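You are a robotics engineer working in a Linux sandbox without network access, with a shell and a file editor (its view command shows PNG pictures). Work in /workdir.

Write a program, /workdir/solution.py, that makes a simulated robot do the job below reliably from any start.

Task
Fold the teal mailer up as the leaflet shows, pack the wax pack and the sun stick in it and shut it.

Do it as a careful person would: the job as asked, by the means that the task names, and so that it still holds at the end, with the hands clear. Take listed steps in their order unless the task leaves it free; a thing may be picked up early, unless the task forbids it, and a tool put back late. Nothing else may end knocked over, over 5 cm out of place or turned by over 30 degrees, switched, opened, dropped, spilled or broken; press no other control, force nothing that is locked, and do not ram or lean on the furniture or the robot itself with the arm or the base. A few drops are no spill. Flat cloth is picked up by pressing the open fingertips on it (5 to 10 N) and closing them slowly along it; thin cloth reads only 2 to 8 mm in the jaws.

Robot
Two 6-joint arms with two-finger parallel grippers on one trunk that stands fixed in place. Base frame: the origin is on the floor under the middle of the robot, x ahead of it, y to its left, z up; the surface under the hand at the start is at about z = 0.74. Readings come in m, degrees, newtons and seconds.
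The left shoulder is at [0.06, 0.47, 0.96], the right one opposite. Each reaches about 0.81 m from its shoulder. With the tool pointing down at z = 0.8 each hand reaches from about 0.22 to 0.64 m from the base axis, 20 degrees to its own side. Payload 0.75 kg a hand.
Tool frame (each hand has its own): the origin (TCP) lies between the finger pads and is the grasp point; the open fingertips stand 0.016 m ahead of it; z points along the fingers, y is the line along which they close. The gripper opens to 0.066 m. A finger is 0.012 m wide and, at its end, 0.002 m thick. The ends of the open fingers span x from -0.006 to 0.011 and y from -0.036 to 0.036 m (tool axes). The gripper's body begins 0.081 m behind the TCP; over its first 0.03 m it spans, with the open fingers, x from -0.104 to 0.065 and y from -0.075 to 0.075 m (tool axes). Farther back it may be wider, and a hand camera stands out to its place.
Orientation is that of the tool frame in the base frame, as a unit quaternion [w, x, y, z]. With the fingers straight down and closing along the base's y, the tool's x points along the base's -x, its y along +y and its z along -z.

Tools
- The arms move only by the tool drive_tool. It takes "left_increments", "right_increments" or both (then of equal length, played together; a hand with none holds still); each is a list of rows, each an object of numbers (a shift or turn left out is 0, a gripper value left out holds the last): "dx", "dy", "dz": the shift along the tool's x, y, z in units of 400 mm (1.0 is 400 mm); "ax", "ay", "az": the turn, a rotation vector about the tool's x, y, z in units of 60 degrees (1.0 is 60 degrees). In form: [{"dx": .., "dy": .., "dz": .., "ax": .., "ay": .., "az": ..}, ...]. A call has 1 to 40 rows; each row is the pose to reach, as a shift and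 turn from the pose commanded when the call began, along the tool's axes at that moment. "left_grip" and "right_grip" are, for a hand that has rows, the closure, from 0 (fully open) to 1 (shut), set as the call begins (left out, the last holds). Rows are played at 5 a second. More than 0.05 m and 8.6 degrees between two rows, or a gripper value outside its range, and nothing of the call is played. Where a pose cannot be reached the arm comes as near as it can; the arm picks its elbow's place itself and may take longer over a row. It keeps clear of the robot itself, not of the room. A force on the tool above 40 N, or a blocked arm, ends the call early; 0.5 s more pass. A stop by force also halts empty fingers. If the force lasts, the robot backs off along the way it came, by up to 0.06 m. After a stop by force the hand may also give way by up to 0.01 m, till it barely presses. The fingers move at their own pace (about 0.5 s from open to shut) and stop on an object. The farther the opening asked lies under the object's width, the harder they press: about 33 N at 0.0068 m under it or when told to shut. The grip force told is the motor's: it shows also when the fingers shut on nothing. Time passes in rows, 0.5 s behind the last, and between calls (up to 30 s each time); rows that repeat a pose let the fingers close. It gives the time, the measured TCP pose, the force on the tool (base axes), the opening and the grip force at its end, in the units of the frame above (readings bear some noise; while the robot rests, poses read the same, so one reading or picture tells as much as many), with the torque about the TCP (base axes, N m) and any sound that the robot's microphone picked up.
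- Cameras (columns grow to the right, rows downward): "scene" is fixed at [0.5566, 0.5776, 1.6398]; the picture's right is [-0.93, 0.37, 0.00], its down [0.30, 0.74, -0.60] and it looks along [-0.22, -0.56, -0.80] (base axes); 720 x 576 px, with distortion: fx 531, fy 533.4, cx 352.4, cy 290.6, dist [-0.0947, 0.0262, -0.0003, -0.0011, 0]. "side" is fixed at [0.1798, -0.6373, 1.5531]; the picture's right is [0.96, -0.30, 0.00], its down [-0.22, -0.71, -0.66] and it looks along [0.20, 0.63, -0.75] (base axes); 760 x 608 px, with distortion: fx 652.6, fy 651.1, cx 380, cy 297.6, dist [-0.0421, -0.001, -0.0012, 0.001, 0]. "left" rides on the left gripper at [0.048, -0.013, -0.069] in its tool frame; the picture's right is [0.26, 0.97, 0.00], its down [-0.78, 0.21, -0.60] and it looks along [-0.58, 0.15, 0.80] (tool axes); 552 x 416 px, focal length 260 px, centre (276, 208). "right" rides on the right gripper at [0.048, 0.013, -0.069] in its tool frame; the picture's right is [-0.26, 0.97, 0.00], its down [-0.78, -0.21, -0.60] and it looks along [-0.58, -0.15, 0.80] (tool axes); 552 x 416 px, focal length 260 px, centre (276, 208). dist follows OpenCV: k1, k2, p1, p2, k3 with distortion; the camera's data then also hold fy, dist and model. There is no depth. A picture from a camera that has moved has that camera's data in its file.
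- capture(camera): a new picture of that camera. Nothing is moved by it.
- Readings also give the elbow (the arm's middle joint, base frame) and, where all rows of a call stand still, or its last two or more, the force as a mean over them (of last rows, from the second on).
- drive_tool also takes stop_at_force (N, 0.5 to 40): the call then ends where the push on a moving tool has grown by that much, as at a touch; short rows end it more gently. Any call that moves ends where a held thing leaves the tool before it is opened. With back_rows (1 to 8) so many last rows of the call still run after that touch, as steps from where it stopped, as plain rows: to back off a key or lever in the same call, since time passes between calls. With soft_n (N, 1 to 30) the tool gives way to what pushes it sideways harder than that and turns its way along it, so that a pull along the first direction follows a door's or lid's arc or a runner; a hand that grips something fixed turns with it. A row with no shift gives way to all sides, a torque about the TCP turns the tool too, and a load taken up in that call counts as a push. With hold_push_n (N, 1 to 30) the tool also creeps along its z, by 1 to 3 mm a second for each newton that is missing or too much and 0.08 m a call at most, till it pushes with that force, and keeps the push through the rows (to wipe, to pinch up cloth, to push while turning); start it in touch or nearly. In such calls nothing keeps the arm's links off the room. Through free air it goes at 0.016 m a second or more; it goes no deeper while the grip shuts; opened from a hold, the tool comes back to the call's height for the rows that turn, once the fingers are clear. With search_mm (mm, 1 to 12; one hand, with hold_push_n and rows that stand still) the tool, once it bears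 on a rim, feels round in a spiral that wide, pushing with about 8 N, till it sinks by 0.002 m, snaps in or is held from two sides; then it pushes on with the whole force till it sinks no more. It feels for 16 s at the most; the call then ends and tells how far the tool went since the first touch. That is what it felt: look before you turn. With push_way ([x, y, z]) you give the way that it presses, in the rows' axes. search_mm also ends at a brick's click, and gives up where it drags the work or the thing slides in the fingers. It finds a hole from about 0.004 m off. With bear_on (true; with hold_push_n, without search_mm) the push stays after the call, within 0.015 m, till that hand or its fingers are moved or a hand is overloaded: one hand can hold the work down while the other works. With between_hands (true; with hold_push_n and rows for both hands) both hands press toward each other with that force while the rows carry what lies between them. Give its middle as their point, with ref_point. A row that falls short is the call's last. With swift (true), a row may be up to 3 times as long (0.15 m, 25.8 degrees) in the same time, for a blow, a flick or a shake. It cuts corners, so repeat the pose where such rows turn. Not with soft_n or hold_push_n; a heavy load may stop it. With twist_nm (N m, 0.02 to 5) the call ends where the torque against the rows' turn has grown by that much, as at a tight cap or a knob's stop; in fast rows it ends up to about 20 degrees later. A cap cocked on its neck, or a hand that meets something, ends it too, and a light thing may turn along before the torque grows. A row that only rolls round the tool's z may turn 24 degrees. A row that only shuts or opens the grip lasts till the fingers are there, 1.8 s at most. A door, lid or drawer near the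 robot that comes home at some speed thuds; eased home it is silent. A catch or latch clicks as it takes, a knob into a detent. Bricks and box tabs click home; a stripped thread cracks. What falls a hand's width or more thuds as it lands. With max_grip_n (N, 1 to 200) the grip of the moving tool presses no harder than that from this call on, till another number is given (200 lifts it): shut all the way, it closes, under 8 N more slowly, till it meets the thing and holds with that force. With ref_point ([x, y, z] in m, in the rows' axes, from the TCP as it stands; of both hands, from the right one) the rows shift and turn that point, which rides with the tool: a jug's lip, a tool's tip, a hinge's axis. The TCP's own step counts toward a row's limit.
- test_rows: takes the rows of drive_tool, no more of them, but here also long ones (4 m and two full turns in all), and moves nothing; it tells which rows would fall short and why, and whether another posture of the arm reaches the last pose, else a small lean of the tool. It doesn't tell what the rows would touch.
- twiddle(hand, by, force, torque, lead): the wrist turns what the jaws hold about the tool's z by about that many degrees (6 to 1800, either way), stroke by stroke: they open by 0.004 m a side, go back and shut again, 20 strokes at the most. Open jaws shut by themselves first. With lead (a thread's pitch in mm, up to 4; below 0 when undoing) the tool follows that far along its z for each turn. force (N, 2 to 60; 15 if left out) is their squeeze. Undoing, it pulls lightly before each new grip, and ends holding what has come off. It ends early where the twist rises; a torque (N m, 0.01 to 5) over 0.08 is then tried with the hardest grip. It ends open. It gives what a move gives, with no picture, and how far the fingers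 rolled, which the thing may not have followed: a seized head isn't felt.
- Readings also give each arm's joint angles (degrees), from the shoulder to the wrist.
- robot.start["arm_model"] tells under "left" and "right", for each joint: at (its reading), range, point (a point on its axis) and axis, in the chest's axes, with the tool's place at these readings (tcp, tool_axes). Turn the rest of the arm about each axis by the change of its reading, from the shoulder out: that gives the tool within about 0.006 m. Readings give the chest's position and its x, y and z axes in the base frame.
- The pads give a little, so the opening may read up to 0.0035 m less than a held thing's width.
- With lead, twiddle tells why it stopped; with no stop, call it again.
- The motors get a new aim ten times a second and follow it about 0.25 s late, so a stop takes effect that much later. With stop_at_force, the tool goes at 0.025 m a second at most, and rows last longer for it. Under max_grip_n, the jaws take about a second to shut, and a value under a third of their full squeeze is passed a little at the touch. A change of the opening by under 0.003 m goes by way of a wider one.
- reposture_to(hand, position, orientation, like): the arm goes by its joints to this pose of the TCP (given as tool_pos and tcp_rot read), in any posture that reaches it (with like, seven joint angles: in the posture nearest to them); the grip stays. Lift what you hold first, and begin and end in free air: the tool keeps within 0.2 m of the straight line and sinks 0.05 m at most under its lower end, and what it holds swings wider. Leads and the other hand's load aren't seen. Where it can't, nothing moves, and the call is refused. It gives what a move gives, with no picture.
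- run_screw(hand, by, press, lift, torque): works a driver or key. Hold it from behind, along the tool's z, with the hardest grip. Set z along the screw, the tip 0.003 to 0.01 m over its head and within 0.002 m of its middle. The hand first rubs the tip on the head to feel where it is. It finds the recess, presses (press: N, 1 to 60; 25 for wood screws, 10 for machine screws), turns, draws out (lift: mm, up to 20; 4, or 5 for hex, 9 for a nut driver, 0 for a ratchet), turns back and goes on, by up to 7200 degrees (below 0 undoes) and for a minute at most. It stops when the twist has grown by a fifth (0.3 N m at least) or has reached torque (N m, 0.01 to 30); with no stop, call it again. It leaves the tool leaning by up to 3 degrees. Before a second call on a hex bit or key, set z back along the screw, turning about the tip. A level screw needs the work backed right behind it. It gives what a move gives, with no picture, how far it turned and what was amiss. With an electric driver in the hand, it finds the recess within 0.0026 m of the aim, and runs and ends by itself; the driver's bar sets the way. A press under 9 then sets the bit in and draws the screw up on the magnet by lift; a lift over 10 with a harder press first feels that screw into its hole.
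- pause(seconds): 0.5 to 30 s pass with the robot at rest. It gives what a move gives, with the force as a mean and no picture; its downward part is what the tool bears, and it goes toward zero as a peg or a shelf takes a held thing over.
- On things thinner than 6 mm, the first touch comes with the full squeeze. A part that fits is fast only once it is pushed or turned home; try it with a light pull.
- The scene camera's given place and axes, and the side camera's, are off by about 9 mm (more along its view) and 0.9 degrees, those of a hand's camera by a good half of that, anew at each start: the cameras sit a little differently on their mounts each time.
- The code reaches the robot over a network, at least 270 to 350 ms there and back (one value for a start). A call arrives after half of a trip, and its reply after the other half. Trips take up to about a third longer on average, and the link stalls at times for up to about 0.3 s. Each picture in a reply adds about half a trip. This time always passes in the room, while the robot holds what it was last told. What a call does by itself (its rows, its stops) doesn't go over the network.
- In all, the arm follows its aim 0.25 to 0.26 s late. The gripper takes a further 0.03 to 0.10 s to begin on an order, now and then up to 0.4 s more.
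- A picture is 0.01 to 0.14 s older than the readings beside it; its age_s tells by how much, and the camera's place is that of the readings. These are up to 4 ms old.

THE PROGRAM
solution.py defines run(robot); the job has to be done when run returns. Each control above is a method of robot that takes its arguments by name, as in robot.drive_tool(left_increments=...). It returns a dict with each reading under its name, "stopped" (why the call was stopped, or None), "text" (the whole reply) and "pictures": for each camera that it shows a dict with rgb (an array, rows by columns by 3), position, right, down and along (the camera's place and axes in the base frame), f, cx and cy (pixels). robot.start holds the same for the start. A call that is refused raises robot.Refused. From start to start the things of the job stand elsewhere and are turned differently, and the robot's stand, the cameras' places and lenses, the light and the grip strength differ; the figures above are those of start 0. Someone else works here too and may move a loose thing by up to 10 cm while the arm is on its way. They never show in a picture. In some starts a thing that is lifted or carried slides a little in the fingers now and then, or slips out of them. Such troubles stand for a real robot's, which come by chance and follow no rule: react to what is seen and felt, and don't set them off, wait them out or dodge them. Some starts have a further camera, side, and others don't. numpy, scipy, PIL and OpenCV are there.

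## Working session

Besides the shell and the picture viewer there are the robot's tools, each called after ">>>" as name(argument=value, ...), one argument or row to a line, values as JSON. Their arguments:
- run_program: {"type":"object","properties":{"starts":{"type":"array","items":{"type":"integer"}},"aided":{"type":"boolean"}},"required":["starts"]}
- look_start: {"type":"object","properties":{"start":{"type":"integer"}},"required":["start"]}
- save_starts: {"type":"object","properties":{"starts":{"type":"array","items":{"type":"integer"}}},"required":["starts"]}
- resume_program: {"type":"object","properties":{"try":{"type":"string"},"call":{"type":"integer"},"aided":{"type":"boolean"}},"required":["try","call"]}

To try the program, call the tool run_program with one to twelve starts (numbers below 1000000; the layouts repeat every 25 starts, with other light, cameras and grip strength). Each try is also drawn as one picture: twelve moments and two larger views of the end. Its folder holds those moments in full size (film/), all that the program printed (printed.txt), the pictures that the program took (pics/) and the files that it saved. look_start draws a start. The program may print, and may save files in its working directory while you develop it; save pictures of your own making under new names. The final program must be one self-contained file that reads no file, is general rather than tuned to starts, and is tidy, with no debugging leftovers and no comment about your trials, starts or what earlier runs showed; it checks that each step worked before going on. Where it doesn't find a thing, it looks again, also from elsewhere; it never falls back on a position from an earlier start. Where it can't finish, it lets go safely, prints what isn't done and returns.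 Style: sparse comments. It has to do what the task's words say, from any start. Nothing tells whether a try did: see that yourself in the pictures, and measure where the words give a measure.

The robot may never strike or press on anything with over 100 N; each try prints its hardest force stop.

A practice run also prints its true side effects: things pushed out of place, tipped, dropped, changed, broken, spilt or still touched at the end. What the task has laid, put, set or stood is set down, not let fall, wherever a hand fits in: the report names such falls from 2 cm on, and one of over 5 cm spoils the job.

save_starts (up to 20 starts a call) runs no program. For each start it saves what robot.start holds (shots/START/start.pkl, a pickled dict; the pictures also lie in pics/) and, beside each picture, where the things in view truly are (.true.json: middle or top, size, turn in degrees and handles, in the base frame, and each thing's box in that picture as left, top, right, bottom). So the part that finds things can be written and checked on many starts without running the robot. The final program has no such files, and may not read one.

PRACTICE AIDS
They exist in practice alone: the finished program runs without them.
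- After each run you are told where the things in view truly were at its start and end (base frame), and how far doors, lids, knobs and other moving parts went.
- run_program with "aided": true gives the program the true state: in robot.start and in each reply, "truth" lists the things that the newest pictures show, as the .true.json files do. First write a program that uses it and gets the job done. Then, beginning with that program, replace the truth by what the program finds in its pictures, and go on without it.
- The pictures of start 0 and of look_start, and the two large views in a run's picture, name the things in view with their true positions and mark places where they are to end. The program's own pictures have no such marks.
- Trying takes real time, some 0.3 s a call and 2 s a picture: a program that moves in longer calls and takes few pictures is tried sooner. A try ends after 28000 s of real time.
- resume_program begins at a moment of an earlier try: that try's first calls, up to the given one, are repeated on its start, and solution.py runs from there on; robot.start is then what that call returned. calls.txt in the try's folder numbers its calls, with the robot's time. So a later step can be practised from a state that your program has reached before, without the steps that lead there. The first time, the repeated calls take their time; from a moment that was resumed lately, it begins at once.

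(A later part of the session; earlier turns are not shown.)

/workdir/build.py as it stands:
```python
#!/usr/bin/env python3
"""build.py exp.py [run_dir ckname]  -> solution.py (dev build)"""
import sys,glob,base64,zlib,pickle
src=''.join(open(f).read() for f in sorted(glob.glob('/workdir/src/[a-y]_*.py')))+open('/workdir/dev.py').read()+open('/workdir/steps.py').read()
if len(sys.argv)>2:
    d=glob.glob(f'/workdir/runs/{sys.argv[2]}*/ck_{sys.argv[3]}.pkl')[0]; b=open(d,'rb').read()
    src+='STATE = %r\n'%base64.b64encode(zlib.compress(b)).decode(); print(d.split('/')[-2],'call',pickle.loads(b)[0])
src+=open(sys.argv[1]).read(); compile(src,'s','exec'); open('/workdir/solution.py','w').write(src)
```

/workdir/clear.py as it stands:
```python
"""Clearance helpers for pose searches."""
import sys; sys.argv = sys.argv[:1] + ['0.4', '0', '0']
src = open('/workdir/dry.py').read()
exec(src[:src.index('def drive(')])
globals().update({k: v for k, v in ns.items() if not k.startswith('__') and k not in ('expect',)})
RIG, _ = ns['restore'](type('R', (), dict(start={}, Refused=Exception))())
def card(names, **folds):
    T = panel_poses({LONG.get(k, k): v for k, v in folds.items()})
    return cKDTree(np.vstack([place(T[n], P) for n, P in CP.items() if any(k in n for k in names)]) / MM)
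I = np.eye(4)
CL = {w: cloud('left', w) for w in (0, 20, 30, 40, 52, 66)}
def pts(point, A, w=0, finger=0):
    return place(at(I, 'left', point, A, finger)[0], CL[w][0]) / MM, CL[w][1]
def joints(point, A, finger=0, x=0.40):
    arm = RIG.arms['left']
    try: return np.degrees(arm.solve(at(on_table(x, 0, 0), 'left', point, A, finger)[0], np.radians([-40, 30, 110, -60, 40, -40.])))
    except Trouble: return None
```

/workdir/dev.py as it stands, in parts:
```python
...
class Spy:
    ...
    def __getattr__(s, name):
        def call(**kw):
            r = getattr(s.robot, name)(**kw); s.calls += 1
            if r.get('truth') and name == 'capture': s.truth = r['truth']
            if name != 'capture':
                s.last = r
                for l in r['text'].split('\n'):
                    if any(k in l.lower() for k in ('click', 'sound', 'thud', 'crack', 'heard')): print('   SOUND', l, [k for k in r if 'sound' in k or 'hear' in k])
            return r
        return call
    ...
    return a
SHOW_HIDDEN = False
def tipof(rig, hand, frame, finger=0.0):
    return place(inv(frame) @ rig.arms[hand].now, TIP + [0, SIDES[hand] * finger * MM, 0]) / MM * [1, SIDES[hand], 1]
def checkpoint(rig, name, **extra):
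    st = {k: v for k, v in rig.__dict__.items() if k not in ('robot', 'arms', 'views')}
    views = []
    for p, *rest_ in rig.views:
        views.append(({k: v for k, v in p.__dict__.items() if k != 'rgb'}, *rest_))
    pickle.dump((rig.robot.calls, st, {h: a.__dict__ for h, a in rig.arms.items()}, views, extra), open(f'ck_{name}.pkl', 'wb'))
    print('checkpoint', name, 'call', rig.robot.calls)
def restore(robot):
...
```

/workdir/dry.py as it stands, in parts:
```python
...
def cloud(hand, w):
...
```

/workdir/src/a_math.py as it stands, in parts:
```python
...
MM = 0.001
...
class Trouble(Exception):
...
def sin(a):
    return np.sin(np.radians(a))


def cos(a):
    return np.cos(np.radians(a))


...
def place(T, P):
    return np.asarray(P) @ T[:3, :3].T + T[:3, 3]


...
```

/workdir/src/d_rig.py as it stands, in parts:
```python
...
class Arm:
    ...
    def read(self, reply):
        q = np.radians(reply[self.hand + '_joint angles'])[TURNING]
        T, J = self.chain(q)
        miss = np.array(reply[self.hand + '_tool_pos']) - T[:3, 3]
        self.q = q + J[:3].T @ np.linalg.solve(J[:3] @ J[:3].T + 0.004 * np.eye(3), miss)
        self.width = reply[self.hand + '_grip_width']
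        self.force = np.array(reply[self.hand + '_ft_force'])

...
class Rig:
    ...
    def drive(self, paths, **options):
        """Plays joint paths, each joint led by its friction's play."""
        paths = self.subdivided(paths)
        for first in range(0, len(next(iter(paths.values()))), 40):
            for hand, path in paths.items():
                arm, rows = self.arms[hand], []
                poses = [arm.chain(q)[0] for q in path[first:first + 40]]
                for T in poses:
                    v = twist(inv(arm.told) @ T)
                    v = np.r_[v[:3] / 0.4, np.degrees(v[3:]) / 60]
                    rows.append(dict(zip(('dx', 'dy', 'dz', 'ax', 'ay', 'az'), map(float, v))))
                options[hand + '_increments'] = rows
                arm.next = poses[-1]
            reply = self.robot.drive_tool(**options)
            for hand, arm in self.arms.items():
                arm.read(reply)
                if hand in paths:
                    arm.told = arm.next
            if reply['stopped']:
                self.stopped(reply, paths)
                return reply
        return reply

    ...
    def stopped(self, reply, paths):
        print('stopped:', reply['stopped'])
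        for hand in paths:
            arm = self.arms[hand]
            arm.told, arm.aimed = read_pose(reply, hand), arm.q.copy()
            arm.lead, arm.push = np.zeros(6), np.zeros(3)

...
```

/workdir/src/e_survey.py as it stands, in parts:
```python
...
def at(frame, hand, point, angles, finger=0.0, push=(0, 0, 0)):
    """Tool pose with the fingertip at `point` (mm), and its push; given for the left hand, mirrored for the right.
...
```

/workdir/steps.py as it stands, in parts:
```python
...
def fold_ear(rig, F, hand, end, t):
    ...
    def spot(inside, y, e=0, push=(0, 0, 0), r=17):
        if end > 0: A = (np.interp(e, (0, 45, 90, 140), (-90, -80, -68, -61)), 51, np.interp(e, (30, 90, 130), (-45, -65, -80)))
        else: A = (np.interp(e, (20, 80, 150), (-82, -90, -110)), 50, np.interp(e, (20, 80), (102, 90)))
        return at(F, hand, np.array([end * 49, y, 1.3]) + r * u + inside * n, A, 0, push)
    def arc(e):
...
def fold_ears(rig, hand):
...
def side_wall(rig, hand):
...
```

```bash
cd /workdir && python3 - <<'E'
s=open('dev.py').read()
s=s.replace("                for l in r['text'].split('\\n'):\n","                if r['text'].split('\\n')[0][:5] != 'clock' and (s.calls in VERBOSE or any(k in r['text'] for k in ('short', 'commanded', 'reach'))): print('   TEXT', s.calls, r['text'][:r['text'].find('clock')][:400])\n                if s.calls in VERBOSE: print(r['text'][:900], {k: v for k, v in r.items() if k not in ('text', 'pictures', 'truth')}.keys())\n                for l in r['text'].split('\\n'):\n")
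s=s.replace("SHOW_HIDDEN = False","SHOW_HIDDEN = False\nVERBOSE = []")
open('dev.py','w').write(s)
E
cat > x15.py <<'E'
VERBOSE += [253, 254]
def run(robot):
    rig, _ = restore(robot)
    fold_ears(rig, 'right')
E
./build.py x15.py 032 e1
```

```text
032_start6 call 222
```

>>> resume_program(
  try="runs/032_start6",
  call=222,
  aided=true,
)

```text
start 6: the program ran to its end; ended at 444 s after 51 calls; force stops 0; side effects: none; picture: runs/033_start6/film.png
truly, at the start (base frame, m): teal mailer middle [0.37, 0.003, 0.741], turned -113.0 degrees; wax pack middle [0.418, 0.376, 0.75], turned -17.0 degrees; teal mailer inside top [0.373, 0.001, 0.743], turned -113.0 degrees; sun stick middle [0.482, -0.311, 0.749], turned -20.0 degrees; teal mailer right outer wall middle [0.325, -0.103, 0.741], turned to -0.0 degrees (shut 90.0, open 0.0); teal mailer right wall top middle [0.312, -0.135, 0.741], turned to -0.0 degrees (shut 90.0, open 0.0); teal mailer right back ear middle [0.403, -0.121, 0.741], turned to 0.0 degrees (shut 90.0, open 0.0); teal mailer right inner wall middle [0.298, -0.167, 0.741], turned to -0.0 degrees (shut 90.0, open 0.0); teal mailer right front ear middle [0.258, -0.06, 0.741], turned to -0.0 degrees (shut 90.0, open 0.0); teal mailer back wall middle [0.444, -0.029, 0.741], turned to -0.0 degrees (shut 90.0, open 0.0); teal mailer right lid wing middle [0.479, -0.147, 0.741], turned to 0.0 degrees (shut 90.0, open 0.0); teal mailer front wall middle [0.296, 0.034, 0.741], turned to 0.0 degrees (shut 90.0, open 0.0); teal mailer left front ear middle [0.336, 0.127, 0.741], turned to -0.0 degrees (shut 90.0, open 0.0); teal mailer lid middle [0.517, -0.059, 0.741], turned to -0.0 degrees (shut 90.0, open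 0.0); teal mailer left outer wall middle [0.414, 0.109, 0.741], turned to -0.0 degrees (shut 90.0, open 0.0); teal mailer left wall top middle [0.428, 0.141, 0.741], turned to -0.0 degrees (shut 90.0, open 0.0)
truly, at the end (base frame, m): teal mailer middle [0.407, -0.002, 0.741], turned -94.0 degrees; wax pack middle [0.418, 0.376, 0.75], turned -17.0 degrees; teal mailer inside top [0.411, -0.002, 0.743], turned -94.0 degrees; sun stick middle [0.482, -0.311, 0.749], turned -20.0 degrees; teal mailer left inner wall middle [0.421, 0.181, 0.743], turned to 1.0 degrees (shut 90.0, open 0.0); teal mailer left wall top middle [0.418, 0.148, 0.742], turned to 1.0 degrees (shut 90.0, open 0.0); teal mailer left front ear middle [0.373, 0.082, 0.777], turned to 86.8 degrees (shut 90.0, open 0.0); teal mailer left outer wall middle [0.416, 0.113, 0.742], turned to 0.0 degrees (shut 90.0, open 0.0); teal mailer left lid wing middle [0.506, 0.086, 0.842], turned to 11.2 degrees (shut 90.0, open 0.0); teal mailer left back ear middle [0.457, 0.074, 0.778], turned to 92.0 degrees (shut 90.0, open 0.0); teal mailer right inner wall middle [0.394, -0.185, 0.742], turned to -0.0 degrees (shut 90.0, open 0.0); teal mailer right wall top middle [0.397, -0.151, 0.742], turned to 0.8 degrees (shut 90.0, open 0.0); teal mailer right front ear middle [0.34, -0.099, 0.769], turned to -0.9 degrees (shut 90.0, open 0.0); teal mailer right outer wall middle [0.399, -0.117, 0.742], turned to 0.0 degrees (shut 90.0, open 0.0); teal mailer front wall middle [0.347, 0.002, 0.77], turned to 68.1 degrees (shut 90.0, open 0.0); teal mailer right back ear middle [0.446, -0.084, 0.778], turned to 92.6 degrees (shut 90.0, open 0.0)
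truly, parts that move: teal mailer right outer wall turns from 90 (shut) to 0 (open) degrees: -0 at the start, -0.1 to 1.1 on the way, 0 at the end; teal mailer right wall top turns from 90 (shut) to 0 (open) degrees: -0 at the start, -0 to 1.7 on the way, 0.8 at the end; teal mailer right back ear turns from 90 (shut) to 0 (open) degrees: 0 at the start, -20.8 to 172 on the way, 92.6 at the end; teal mailer right inner wall turns from 90 (shut) to 0 (open) degrees: -0 at the start, -0 to -0 on the way, -0 at the end; teal mailer right front ear turns from 90 (shut) to 0 (open) degrees: -0 at the start, -8.9 to 0.7 on the way, -0.9 at the end; teal mailer back wall turns from 90 (shut) to 0 (open) degrees: -0 at the start, -0 to 77.4 on the way, 62 at the end; teal mailer right lid wing turns from 90 (shut) to 0 (open) degrees: 0 at the start, -1.3 to 0.2 on the way, -1.2 at the end; teal mailer front wall turns from 90 (shut) to 0 (open) degrees: 0 at the start, 0 to 141 on the way, 68.1 at the end
03, -0.0001, 0.9601]
chest axes: [[1.0, 0.0, 0.0003], [0.0, 1.0, 0.0], [-0.0003, 0.0, 1.0]] dict_keys(['stopped', 'clock', 'left_tool_pos', 'left_tcp_rot', 'left_ft_force', 'left_wrist_torque', 'left_grip_width', 'left_grasp_force', 'left_joint angles', 'left_elbow', 'right_tool_pos', 'right_tcp_rot', 'right_ft_force', 'right_wrist_torque', 'right_grip_width', 'right_grasp_force', 'right_joint angles', 'right_elbow', "right joints allow a turn about the tool's z of", 'chest position', 'chest axes'])
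clock: 419.1
left_tool_pos: [0.4047, 0.0422, 0.7581]
left_tcp_rot: [-0.01, 0.997, -0.042, 0.062]
left_ft_force: [0.2, 0.3, 25.2]
left_wrist_torque: [-0.28, -0.07, -0.1]
left_grip_width: 0.0296
left_grasp_force: 0.2
left_joint angles: [53.4, 51.8, 0.0, 66.7, -7.4, 58.1, -127.7]
left_elbow: [0.2219, 0.2518, 1.1003]
right_tool_pos: [0.3017, -0.1732, 0.7748]
right_tcp_rot: [-0.389, 0.917, 0.029, 0.083]
right_ft_force: [-3.3, -2.1, 4.9]
right_wrist_torque: [-0.15, 0.05, -0.01]
right_grip_width: 0.0
right_grasp_force: 21.1
right_joint angles: [35.5, 26.6, 0.0, 138.6, 123.1, 37.3, 93.1]
right_elbow: [0.2142, -0.3604, 1.1988]
right hand out of reach, approached as far as the arm can: row 4 (row 4: the arm would meet the robot's body; short by 0.02 m and 0.0 degrees)
right joints allow a turn about the tool's z of: [80.0, 0.0]
chest position: [-0.0003, -0.0001, 0.9601]
chest axes: [[1.0, 0.0, 0.0 dict_keys(['stopped', 'clock', 'left_tool_pos', 'left_tcp_rot', 'left_ft_force', 'left_wrist_torque', 'left_grip_width', 'left_grasp_force', 'left_joint angles', 'left_elbow', 'right_tool_pos', 'right_tcp_rot', 'right_ft_force', 'right_wrist_torque', 'right_grip_width', 'right_grasp_force', 'right_joint angles', 'right_elbow', 'right hand out of reach, approached as far as the arm can', "right joints allow a turn about the tool's z of", 'chest position', 'chest axes'])
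   tip [-23.6 128.7  58.4] miss [ 3.2 50.  29.8] f [-5.  4.  3.]
[261] 95: F=68 B=62 lfe=87 lbe=92 lt=1 rfe=-1 rbe=93 rt=1 rw=-1 | (array([407.,  -2., 741.]), -4.0, 0) 
   tip [-38.1 107.8  54.8] miss [-3.7 46.9 29.3] f [-6.  6.  3.]
[264] 140: F=68 B=62 Lid=6 lfe=87 lbe=92 lt=1 rfe=-1 rbe=93 rt=1 | (array([407.,  -2., 741.]), -4.0, 0) 
   tip [-47.9 102.7  48.8] miss [-5.4 47.2 26.6] f [ 1. -1.  2.]
[267] 163: F=68 B=62 Lid=6 lfe=87 lbe=92 lt=1 rfe=-1 rbe=93 rt=1 | (array([407.,  -2., 741.]), -4.0, 0) 
[270] out: F=68 B=62 Lid=6 lfe=87 lbe=92 lt=1 li=1 lw=11 rfe=-1 rbe=93 | (array([407.,  -2., 741.]), -4.0, 0)
```

```bash
cd /workdir; sed -n '/\[250\]/,/\[261\]/p' runs/033*/printed.txt | cut -c1-600
```

```text
[250] out: F=68 B=62 Lid=6 lfe=87 lbe=92 lt=1 rfe=-1 rbe=93 rt=1 rw=-1 | (array([407.,  -2., 741.]), -4.0, 0) 
clock: 417.4
left_tool_pos: [0.4047, 0.0422, 0.7581]
left_tcp_rot: [-0.01, 0.997, -0.042, 0.062]
left_ft_force: [-0.8, 0.4, 24.5]
left_wrist_torque: [-0.36, -0.1, -0.11]
left_grip_width: 0.0296
left_grasp_force: 0.0
left_joint angles: [53.4, 51.8, 0.0, 66.7, -7.4, 58.1, -127.7]
left_elbow: [0.2219, 0.2518, 1.1003]
right_tool_pos: [0.3119, -0.2115, 0.8153]
right_tcp_rot: [-0.389, 0.916, 0.024, 0.09]
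right_ft_force: [6.2, 1.5, -4.6]
right_wrist_torque: [-0.05, 0.0, 0.02]
right_grip_width: 0.0
right_grasp_force: 21.5
right_joint angles: [27.3, 16.4, 0.0, 142.4, 107.8, 36.9, 103.3]
right_elbow: [0.1863, -0.4075, 1.2302]
right joints allow a turn about the tool's z of: [70.0, -280.0]
chest position: [-0.0003, -0.0001, 0.9601]
chest axes: [[1.0, 0.0, 0.0003], [0.0, 1.0, 0.0], [-0.0003, 0.0, 1.0]] dict_keys(['stopped', 'clock', 'left_tool_pos', 'left_tcp_rot', 'left_ft_force', 'left_wrist_torque', 'left_grip_width', 'left_grasp_force', 'left_joint angles', 'left_elbow', 'right_tool_pos', 'right_tcp_rot', 'right_ft_force', 'right_wrist_torque', 'right_grip_width', 'right_grasp_force', 'right_joint angles', 'right_elbow', "right joints allow a turn about the tool's z of", 'chest position', 'chest axes'])
clock: 419.1
left_tool_pos: [0.4047, 0.0422, 0.7581]
left_tcp_rot: [-0.01, 0.997, -0.042, 0.062]
left_ft_force: [0.2, 0.3, 25.2]
left_wrist_torque: [-0.28, -0.07, -0.1]
left_grip_width: 0.0296
left_grasp_force: 0.2
left_joint angles: [53.4, 51.8, 0.0, 66.7, -7.4, 58.1, -127.7]
left_elbow: [0.2219, 0.2518, 1.1003]
right_tool_pos: [0.3017, -0.1732, 0.7748]
right_tcp_rot: [-0.389, 0.917, 0.029, 0.083]
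right_ft_force: [-3.3, -2.1, 4.9]
right_wrist_torque: [-0.15, 0.05, -0.01]
right_grip_width: 0.0
right_grasp_force: 21.1
right_joint angles: [35.5, 26.6, 0.0, 138.6, 123.1, 37.3, 93.1]
right_elbow: [0.2142, -0.3604, 1.1988]
right hand out of reach, approached as far as the arm can: row 4 (row 4: the arm would meet the robot's body; short by 0.02 m and 0.0 degrees)
right joints allow a turn about the tool's z of: [80.0, 0.0]
chest position: [-0.0003, -0.0001, 0.9601]
chest axes: [[1.0, 0.0, 0.0 dict_keys(['stopped', 'clock', 'left_tool_pos', 'left_tcp_rot', 'left_ft_force', 'left_wrist_torque', 'left_grip_width', 'left_grasp_force', 'left_joint angles', 'left_elbow', 'right_tool_pos', 'right_tcp_rot', 'right_ft_force', 'right_wrist_torque', 'right_grip_width', 'right_grasp_force', 'right_joint angles', 'right_elbow', 'right hand out of reach, approached as far as the arm can', "right joints allow a turn about the tool's z of", 'chest position', 'chest axes'])
   tip [-23.6 128.7  58.4] miss [ 3.2 50.  29.8] f [-5.  4.  3.]
[261] 95: F=68 B=62 lfe=87 lbe=92 lt=1 rfe=-1 rbe=93 rt=1 rw=-1 | (array([407.,  -2., 741.]), -4.0, 0) 
```

```bash
cd /workdir && cat > tmp/s2.py <<'E'
exec(open('/workdir/clear.py').read())
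t=78; u,n=np.array([-cos(t),0,sin(t)]),np.array([sin(t),0,cos(t)])
wing=card(['left wing','lid','tuck','left back ear'],B=80,Lid=7,lw=12,lbe=90)
H=place(at(I,'right',(-3,34,5),(0,10,180))[0],cloud('right',30)[0])/MM; H=cKDTree(H)
for e,s,ins,y in ((-1,0,-20,116),(0,36,None,0),(45,36,None,0),(90,30,None,0),(130,26,None,0),(162,26,None,0)):
    ear=card(['left front ear','front'],F=t,lfe=max(e,0),rfe=90); out=[]
    if ins is None: ins,y=s*sin(e)-1.3*cos(e)-5*np.tanh(3*cos(e)),80+s*cos(e)+1.3*sin(e)
    p=np.array([-49,y,1.3])+18*u+ins*n
    for h in range(-130,-55,10):
        for tilt in (40,45,50,55):
            for roll in range(-140,141,10):
                P,names=pts(p,(h,tilt,roll)); z=P[names!='finger',2].min()
                if z<9: continue
                d=wing.query(P,distance_upper_bound=40)[0].min(); dh=H.query(P,distance_upper_bound=40)[0].min()
                pl=np.maximum(P[:,0]+400-178,P[:,2]-95).min()
                far=np.linalg.norm(P-p,axis=1)>22
                de=ear.query(P[far],distance_upper_bound=40)[0].min()
                out.append((min(d,18)+min(dh,20)+min(pl,25)+min(z-9,6)/3+min(de,7),h,tilt,roll,round(min(d,99)),round(min(dh,99)),round(pl),round(z),float(round(de,1))))
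    out.sort(reverse=True); print(e,p.round())
    for sign in (-1,1):
      k=0
      for o in out:
        if o[3]*sign<0: continue
        q=joints(p,o[1:4])
        if q is not None and q[4]>18 and abs(q[5])<170:
            print('   ',o[1:],q.round()); k+=1
            if k>=4: break
E
python3 tmp/s2.py
```

```text
-1 [-72. 116.  15.]
    (-60, 55, -30, 99, 99, 30, 16, 14.2) [  46.   34.  135.  167.   45. -150.]
    (-60, 50, -10, 99, 99, 32, 21, 10.1) [  46.   31.  133.  166.   36. -168.]
    (-60, 50, -20, 99, 99, 35, 23, 11.0) [  46.   31.  133.  165.   36. -158.]
    (-60, 50, -30, 99, 99, 39, 25, 12.7) [  46.   31.  133.  165.   36. -148.]
    (-60, 50, 40, 99, 99, 31, 19, 14.9) [ 47.  31. 134. 167.  36. 142.]
    (-60, 50, 30, 99, 99, 32, 17, 13.6) [ 47.  31. 133. 166.  36. 152.]
    (-60, 50, 20, 99, 99, 34, 17, 11.1) [ 47.  31. 133. 166.  36. 162.]
    (-60, 45, 60, 99, 99, 28, 21, 12.7) [ 48.  29. 132. 164.  28. 125.]
0 [-59. 116.  18.]
    (-110, 50, -20, 99, 99, 110, 26, 4.3) [  29.   40.  108.   75.   54. -121.]
    (-60, 45, -70, 99, 99, 64, 23, 4.2) [  45.   29.  129.  158.   26. -101.]
    (-90, 45, -30, 99, 99, 83, 37, 4.1) [  34.   33.  119.   94.   37. -111.]
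    (-110, 55, -20, 99, 99, 111, 17, 4.0) [  27.   42.  107.   79.   58. -126.]
    (-70, 40, 20, 99, 99, 61, 38, 4.2) [  42.   29.  125.  122.   21. -166.]
    (-80, 45, 20, 99, 99, 69, 29, 4.2) [  37.   31.  124.  113.   32. -169.]
    (-80, 40, 20, 99, 99, 71, 38, 4.1) [  39.   30.  122.  101.   26. -156.]
    (-80, 40, 120, 99, 99, 33, 35, 3.8) [ 39.  30. 123. 104.  27. 101.]
45 [-33. 106.  23.]
    (-60, 55, -10, 99, 99, 64, 20, 9.9) [  42.   34.  128.  159.   39. -165.]
    (-60, 55, -20, 99, 99, 64, 23, 9.7) [  42.   34.  128.  159.   39. -155.]
    (-60, 55, -30, 99, 99, 65, 24, 8.7) [  42.   34.  128.  159.   39. -145.]
    (-60, 55, -40, 99, 99, 67, 17, 8.2) [  42.   34.  128.  159.   39. -135.]
    (-60, 55, 40, 99, 99, 64, 17, 7.9) [ 42.  34. 128. 160.  40. 144.]
    (-60, 55, 30, 99, 99, 67, 16, 7.1) [ 42.  34. 128. 160.  40. 155.]
    (-60, 50, 80, 99, 99, 29, 19, 8.9) [ 43.  32. 127. 158.  31. 108.]
    (-60, 50, 70, 99, 99, 40, 18, 9.1) [ 43.  32. 127. 158.  31. 118.]
90 [-23.  81.  25.]
    (-60, 55, -40, 27, 99, 77, 19, 7.5) [  44.   35.  123.  159.   36. -133.]
    (-70, 55, -30, 26, 99, 94, 26, 7.1) [  39.   36.  120.  138.   37. -133.]
    (-70, 55, -40, 26, 99, 100, 19, 8.1) [  39.   36.  120.  137.   37. -123.]
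    (-70, 50, -60, 26, 99, 104, 21, 8.0) [ 40.  34. 118. 130.  30. -95.]
    (-70, 55, 40, 27, 99, 86, 19, 8.1) [ 40.  36. 120. 139.  37. 156.]
    (-70, 55, 30, 28, 99, 89, 18, 8.4) [ 40.  36. 120. 139.  37. 166.]
    (-70, 50, 120, 26, 99, 48, 22, 8.0) [ 40.  35. 119. 133.  31.  82.]
    (-80, 55, 40, 24, 99, 96, 19, 8.1) [ 36.  37. 116. 119.  41. 166.]
130 [-28.  64.  24.]
    (-80, 55, -20, 23, 99, 98, 24, 7.6) [  38.   38.  114.  119.   39. -133.]
    (-90, 55, -10, 19, 99, 114, 21, 8.5) [  35.   40.  109.  102.   44. -135.]
    (-80, 50, -20, 22, 37, 99, 33, 7.0) [  39.   37.  112.  111.   33. -124.]
    (-90, 55, -20, 18, 99, 113, 24, 9.7) [  35.   40.  108.  102.   44. -125.]
    (-90, 50, 70, 18, 40, 80, 19, 7.4) [ 36.  39. 108.  96.  39. 152.]
    (-90, 50, 140, 18, 39, 104, 15, 8.6) [ 36.  39. 108.  96.  40.  81.]
    (-90, 50, 80, 21, 99, 78, 20, 6.3) [ 36.  39. 109.  96.  39. 142.]
    (-90, 50, 60, 17, 39, 85, 20, 8.5) [ 36.  39. 108.  96.  39. 162.]
162 [-39.  56.  22.]
    (-100, 55, -20, 17, 40, 116, 21, 4.7) [  34.   43.  103.   89.   49. -120.]
    (-90, 55, -10, 18, 99, 103, 19, 2.4) [  37.   40.  109.  105.   43. -136.]
    (-90, 50, -120, 21, 32, 122, 19, 2.2) [ 37.  39. 108.  97.  39. -19.]
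    (-80, 55, -30, 30, 35, 90, 23, 2.0) [  40.   39.  115.  123.   39. -125.]
    (-100, 50, 80, 23, 30, 84, 17, 4.9) [ 36.  41. 103.  84.  45. 146.]
    (-100, 45, 80, 19, 22, 83, 28, 4.2) [ 37.  40. 102.  76.  42. 154.]
    (-110, 50, 70, 15, 24, 100, 17, 7.6) [ 34.  44.  96.  73.  53. 159.]
    (-100, 50, 70, 21, 31, 83, 17, 3.6) [ 36.  41. 103.  84.  45. 156.]
```

```bash
cd /workdir && python3 - <<'E'
s=open('steps.py').read()
s=s.replace("else: A = (np.interp(e, (20, 80, 150), (-82, -90, -110)), 50, np.interp(e, (20, 80), (102, 90)))","else: A = (np.interp(e, (45, 90, 130, 162), (-82, -84, -92, -106)), 53, np.interp(e, (90, 130), (-28, -20)))")
open('steps.py','w').write(s)
s=open('src/d_rig.py').read()
s=s.replace("""            if reply['stopped']:
                self.stopped(reply, paths)
                return reply
""","""            short = [hand for hand in paths if f'{hand} hand out of reach' in reply['text']]
            if reply['stopped']:
                self.stopped(reply, paths)
                return reply
            if short:
                self.stopped(reply, short)
                raise Trouble(f'the {short[0]} hand fell short')
""")
open('src/d_rig.py','w').write(s)
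E
cat > x15.py <<'E'
def run(robot):
    rig, _ = restore(robot)
    fold_ears(rig, 'right')
    checkpoint(rig, 'e2')
    side_wall(rig, 'right')
    checkpoint(rig, 's1')
E
./build.py x15.py 032 e1 && ./dry.py 0.406 -0.002 -4 B=63 Lid=6 F=68 lw=11 lfe=87 lbe=92 | grep  '!' | grep -v pinch_side | cut -c1-220
```

```text
032_start6 call 222
  !hold:721 l:finger-left front ear 0.9 6
  !hold:722 l:finger-left front ear 1.1 5
  !fold_ear:803 right table 1.9 rail
  !fold_ear:805 hands 22.3 (('rail'), ('rail'))
  !fold_ear:805 hands 16.2 (('rail'), ('rail')); right singular 17.9 [ 43.  41. 107. 144.  18. -78.]; r:finger-back 3.8 1
  !fold_ear:805 r:finger-front 6.1 1
  !fold_ear:806 r:finger-front 5.1 0
  !let_go:725 l:finger-left front ear 0.6 1
  !nudge_back:899 r:finger-right wing 0.8 10; r:finger-lid 4.7 11; r:finger-back 5.9 11; r:rail-right wing 1.0 11
  !nudge_back:900 r:finger-lid 1.5 2; r:finger-right wing 0.3 0; r:rail-right wing 1.1 1; r:cam-right inner 1.3 1
  !nudge_back:901 r:finger-right wing 1.0 0; r:finger-right inner 5.7 0; r:rail-right wing 1.1 0; r:cam-right inner 1.7 0
  !nudge_back:902 r:finger-lid 4.8 0; r:finger-right wing 0.9 0; r:rail-right wing 1.5 0; r:cam-right inner 0.9 0
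  !roll_side:857 hands 19.3 (('cam'), ('rail'))
  !unclamp:881 l:finger-front 2.8 0
  !unclamp:881 l:finger-front 2.0 0
```

```bash
cd /workdir && python3 - <<'E'
s=open('steps.py').read()
s=s.replace("return at(F, hand, np.array([end * 49, y, 1.3]) + r * u + inside * n, A, 0, push)","return at(F, hand, np.maximum(np.array([end * 49, y, 1.3]) + r * u + inside * n, (-999, 0, 16)), A, 0, push)")
open('steps.py','w').write(s)
E
./build.py x15.py 032 e1
```

```text
032_start6 call 222
```

>>> resume_program(
  try="runs/032_start6",
  call=222,
  aided=true,
)

```text
start 6: the program ran to its end; ended at 550 s after 128 calls; force stops 0; side effects: none; picture: runs/034_start6/film.png
truly, at the start (base frame, m): teal mailer middle [0.37, 0.003, 0.741], turned -113.0 degrees; wax pack middle [0.418, 0.376, 0.75], turned -17.0 degrees; teal mailer inside top [0.373, 0.001, 0.743], turned -113.0 degrees; sun stick middle [0.482, -0.311, 0.749], turned -20.0 degrees; teal mailer right outer wall middle [0.325, -0.103, 0.741], turned to -0.0 degrees (shut 90.0, open 0.0); teal mailer right wall top middle [0.312, -0.135, 0.741], turned to -0.0 degrees (shut 90.0, open 0.0); teal mailer right back ear middle [0.403, -0.121, 0.741], turned to 0.0 degrees (shut 90.0, open 0.0); teal mailer right inner wall middle [0.298, -0.167, 0.741], turned to -0.0 degrees (shut 90.0, open 0.0); teal mailer right front ear middle [0.258, -0.06, 0.741], turned to -0.0 degrees (shut 90.0, open 0.0); teal mailer back wall middle [0.444, -0.029, 0.741], turned to -0.0 degrees (shut 90.0, open 0.0); teal mailer right lid wing middle [0.479, -0.147, 0.741], turned to 0.0 degrees (shut 90.0, open 0.0); teal mailer front wall middle [0.296, 0.034, 0.741], turned to 0.0 degrees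 (shut 90.0, open 0.0); teal mailer left front ear middle [0.336, 0.127, 0.741], turned to -0.0 degrees (shut 90.0, open 0.0); teal mailer lid middle [0.517, -0.059, 0.741], turned to -0.0 degrees (shut 90.0, open 0.0); teal mailer left outer wall middle [0.414, 0.109, 0.741], turned to -0.0 degrees (shut 90.0, open 0.0); teal mailer left wall top middle [0.428, 0.141, 0.741], turned to -0.0 degrees (shut 90.0, open 0.0)
truly, at the end (base frame, m): teal mailer middle [0.39, -0.003, 0.741], turned -94.0 degrees; wax pack middle [0.418, 0.376, 0.75], turned -17.0 degrees; teal mailer inside top [0.394, -0.003, 0.743], turned -94.0 degrees; sun stick middle [0.482, -0.311, 0.749], turned -20.0 degrees; teal mailer right inner wall middle [0.377, -0.171, 0.783], turned to 40.2 degrees (shut 90.0, open 0.0); teal mailer right lid wing middle [0.44, -0.102, 0.851], turned to 1.4 degrees (shut 90.0, open 0.0); teal mailer right front ear middle [0.351, -0.082, 0.774], turned to 84.5 degrees (shut 90.0, open 0.0); teal mailer right wall top middle [0.379, -0.15, 0.757], turned to 1.1 degrees (shut 90.0, open 0.0); teal mailer left front ear middle [0.364, 0.08, 0.774], turned to 86.8 degrees (shut 90.0, open 0.0); teal mailer right outer wall middle [0.381, -0.117, 0.749], turned to 13.8 degrees (shut 90.0, open 0.0); teal mailer left inner wall middle [0.404, 0.18, 0.744], turned to 0.9 degrees (shut 90.0, open 0.0); teal mailer left wall top middle [0.401, 0.147, 0.742], turned to 0.9 degrees (shut 90.0, open 0.0); teal mailer left lid wing middle [0.451, 0.087, 0.851], turned to 11.3 degrees (shut 90.0, open 0.0); teal mailer right back ear middle [0.416, -0.084, 0.774], turned to 93.3 degrees (shut 90.0, open 0.0); teal mailer left outer wall middle [0.398, 0.112, 0.742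], turned to 0.6 degrees (shut 90.0, open 0.0); teal mailer left back ear middle [0.427, 0.074, 0.774], turned to 91.9 degrees (shut 90.0, open 0.0)
truly, parts that move: teal mailer right outer wall turns from 90 (shut) to 0 (open) degrees: -0 at the start, -0.1 to 14.9 on the way, 13.8 at the end; teal mailer right wall top turns from 90 (shut) to 0 (open) degrees: -0 at the start, -0 to 14.2 on the way, 1.1 at the end; teal mailer right back ear turns from 90 (shut) to 0 (open) degrees: 0 at the start, -7.8 to 172 on the way, 93.3 at the end; teal mailer right inner wall turns from 90 (shut) to 0 (open) degrees: -0 at the start, -0 to 73.9 on the way, 40.2 at the end; teal mailer right front ear turns from 90 (shut) to 0 (open) degrees: -0 at the start, -0.9 to 155.2 on the way, 84.5 at the end; teal mailer back wall turns from 90 (shut) to 0 (open) degrees: -0 at the start, -0 to 88.5 on the way, 82.6 at the end; teal mailer right lid wing turns from 90 (shut) to 0 (open) degrees: 0 at the start, -1.2 to 1.6 on the way, 1.4 at the end; teal mailer front wall turns from 90 (shut) to 0 (open) degrees: 0 at the start, 0 to 93 on the way, 81.2 at the end
 rbe=93 ri=40 rw=-1 | (array([390.,  -1., 742.]), -4.0, 0) 
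checkpoint ra call 298
   tip [58.9 69.9 43.9] miss [-1.1 -0.1 -4.1] f [11. -6. -6.]
[307] nudge: F=90 B=85 Lid=6 lfe=87 lbe=92 rfe=84 rbe=93 ro=3 ri=40 rw=2 | (array([390.,  -1., 742.]), -4.0, 0) 
   tip [53.1 70.3 43.8] miss [ 0.1  0.3 -4.2] f [11. -6. -5.]
[311] nudge: F=90 B=88 Lid=6 lfe=87 lbe=92 rfe=84 rbe=93 ro=3 ri=40 rw=2 | (array([390.,  -1., 742.]), -4.0, 0) 
[314] nudged: F=90 B=84 Lid=6 lfe=87 lbe=92 lt=1 li=1 lw=11 rfe=84 rbe=93 ri=40 | (array([390.,  -1., 742.]), -4.0, 0) 
   tip [ -2.1 228.7  15.3] miss [-0.1 -1.9  2. ] f [-3.  4.  4.]
[317] before: F=90 B=83 Lid=6 lfe=87 lbe=92 lt=1 lw=11 rfe=84 ro=3 ri=40 | (array([390.,  -1., 742.]), -4.0, 0) 
   tip [-4.  48.8 92.5] miss [-2.   0.7 -2. ] f [-4.  8.  1.]
[320] (90, 55, 40): F=90 B=83 Lid=6 lfe=87 lbe=92 rfe=84 rbe=93 ro=15 rt=1 ri=40 rw=1 | (array([390.,  -2., 742.]), -4.0, 0) 
   tip [-2.5 38.9 65. ] miss [-0.5  0.6 -1.9] f [-3.  8.  2.]
[323] (90, 95, 40): F=90 B=83 Lid=6 lfe=87 lbe=92 rfe=84 rbe=93 ro=15 rt=1 ri=40 rw=1 | (array([390.,  -2., 742.]), -4.0, 0) 
   tip [-1.4 42.4 41.3] miss [ 0.6  2.9 -1.6] f [-1. -3.  4.]
[326] (90, 125, 45): F=90 B=83 Lid=6 lfe=87 lbe=92 rfe=84 rbe=93 ro=15 rt=1 ri=40 rw=1 | (array([390.,  -2., 742.]), -4.0, 0) 
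checkpoint rb call 326
   tip [-1.2 77.7 32.2] miss [ 0.8  1.2 -1.8] f [ 3. -7. -4.]
[333] w16: F=90 B=83 Lid=6 lfe=87 lbe=92 rfe=86 rbe=93 ro=15 rt=1 ri=40 rw=1 | (array([390.,  -2., 742.]), -4.0, 0) 
   tip [-1.  83.  32.1] miss [ 1.1  3.  -1.9] f [ 1. -5. -0.]
[336] shut: F=90 B=83 Lid=6 lfe=87 lbe=92 rfe=87 rbe=92 ro=15 rt=1 ri=40 rw=1 | (array([390.,  -2., 742.]), -4.0, 0) 
0.0023
   tip [-0.7 81.3 31.3] miss [1.3 1.3 1.3] f [-4.  5. 18.]
[338] z30: F=90 B=83 Lid=6 lfe=87 lbe=92 rfe=89 rbe=95 ro=15 rt=1 ri=40 rw=1 | (array([390.,  -2., 741.]), -4.0, 0) 
0.0023
   tip [-0.2 83.3 20.5] miss [ 1.8  3.3 -3.5] f [-0.  1. 14.]
[340] z24: F=93 B=83 Lid=6 lfe=87 lbe=92 rfe=86 rbe=94 ro=14 rt=1 ri=40 rw=1 | (array([390.,  -2., 741.]), -4.0, 0) 
0.0027
   tip [-0.3 83.1 19.7] miss [ 1.7  3.1 -4.3] f [ 1. -1. 12.]
[342] hard: F=93 B=83 Lid=6 lfe=87 lbe=92 rfe=87 rbe=94 ro=14 rt=1 ri=40 rw=1 | (array([390.,  -2., 741.]), -4.0, 0) 
0.0018
[344] open: F=91 B=84 Lid=6 lfe=87 lbe=92 rfe=84 rbe=104 ro=14 rt=1 ri=40 rw=1 | (array([390.,  -2., 742.]), -4.0, 0) 
[347] done: F=90 B=83 Lid=6 lfe=87 lbe=92 lw=11 rfe=84 ro=14 rt=1 ri=40 rw=1 | (array([390.,  -2., 742.]), -4.0, 0) 
checkpoint s1 call 350
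```

```bash
cd /workdir; grep -vE "^   tip" runs/034*/printed.txt | sed 's/ [lr][ti]=1 / /g; s/ [lr][ti]=1 / /g; s/(array//' | cut -c1-150 | head -24
```

```text
[239] 95: F=68 B=70 lfe=87 lbe=92 rfe=-1 rbe=96 rw=-1 | ([406.,  -1., 741.]), -4.0, 0) 
[242] 140: F=68 B=68 Lid=6 lfe=87 lbe=92 rfe=-1 rbe=146 rw=-1 | ([406.,  -1., 741.]), -4.0, 0) 
[245] 170: F=68 B=57 Lid=6 lfe=87 lbe=92 rfe=-1 rbe=172 rw=-1 | ([406.,  -1., 741.]), -4.0, 0) 
[248] out: F=68 B=62 Lid=6 lfe=87 lbe=92 rfe=-1 rbe=93 rw=-1 | ([407.,  -1., 741.]), -4.0, 0) 
[255] 95: F=86 B=62 lfe=87 lbe=92 rfe=103 rbe=93 rw=-1 | ([407.,  -1., 741.]), -4.0, 0) 
[258] 140: F=76 B=62 Lid=6 lfe=87 lbe=92 rfe=139 rbe=93 | ([407.,  -1., 741.]), -4.0, 0) 
[261] 163: F=71 B=62 Lid=6 lfe=87 lbe=92 rfe=155 rbe=93 | ([407.,  -1., 741.]), -4.0, 0) 
[264] out: F=69 B=62 Lid=6 lfe=87 lbe=92 lw=11 rfe=84 rbe=93 | ([407.,  -1., 741.]), -4.0, 0) 
checkpoint e2 call 267
[279] clamped: F=90 B=66 Lid=6 lfe=87 lbe=92 lw=11 rfe=84 rbe=93 | ([389.,  -1., 742.]), -5.0, 0) 
0.0026
[281] pressed: F=90 B=66 Lid=6 lfe=87 lbe=92 lw=11 rfe=84 rbe=93 | ([389.,  -1., 741.]), -5.0, 0) 
[289] cranked: F=90 B=66 lfe=87 lbe=92 rfe=84 rbe=93 rt=14 ri=33 rw=-1 | ([389.,   0., 741.]), -4.0, 0) 
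[292] (15, 72, 45): F=90 B=66 lfe=87 lbe=92 rfe=84 rbe=93 ro=4 rt=13 ri=74 rw=-1 | ([389.,   0., 741.]), -4.0, 0) 
[295] (78, 78, 42): F=90 B=66 Lid=6 lfe=87 lbe=92 lw=11 rfe=84 rbe=93 ro=3 rw=-1 | ([389.,   0., 742.]), -4.0, 0) 
[298] released: F=90 B=66 Lid=6 lfe=87 lbe=92 rfe=84 rbe=93 ri=40 rw=-1 | ([390.,  -1., 742.]), -4.0, 0) 
checkpoint ra call 298
[307] nudge: F=90 B=85 Lid=6 lfe=87 lbe=92 rfe=84 rbe=93 ro=3 ri=40 rw=2 | ([390.,  -1., 742.]), -4.0, 0) 
[311] nudge: F=90 B=88 Lid=6 lfe=87 lbe=92 rfe=84 rbe=93 ro=3 ri=40 rw=2 | ([390.,  -1., 742.]), -4.0, 0) 
[314] nudged: F=90 B=84 Lid=6 lfe=87 lbe=92 lw=11 rfe=84 rbe=93 ri=40 | ([390.,  -1., 742.]), -4.0, 0) 
[317] before: F=90 B=83 Lid=6 lfe=87 lbe=92 lw=11 rfe=84 ro=3 ri=40 | ([390.,  -1., 742.]), -4.0, 0) 
[320] (90, 55, 40): F=90 B=83 Lid=6 lfe=87 lbe=92 rfe=84 rbe=93 ro=15 ri=40 rw=1 | ([390.,  -2., 742.]), -4.0, 0) 
[323] (90, 95, 40): F=90 B=83 Lid=6 lfe=87 lbe=92 rfe=84 rbe=93 ro=15 ri=40 rw=1 | ([390.,  -2., 742.]), -4.0, 0) 
[326] (90, 125, 45): F=90 B=83 Lid=6 lfe=87 lbe=92 rfe=84 rbe=93 ro=15 ri=40 rw=1 | ([390.,  -2., 742.]), -4.0, 0) 
```

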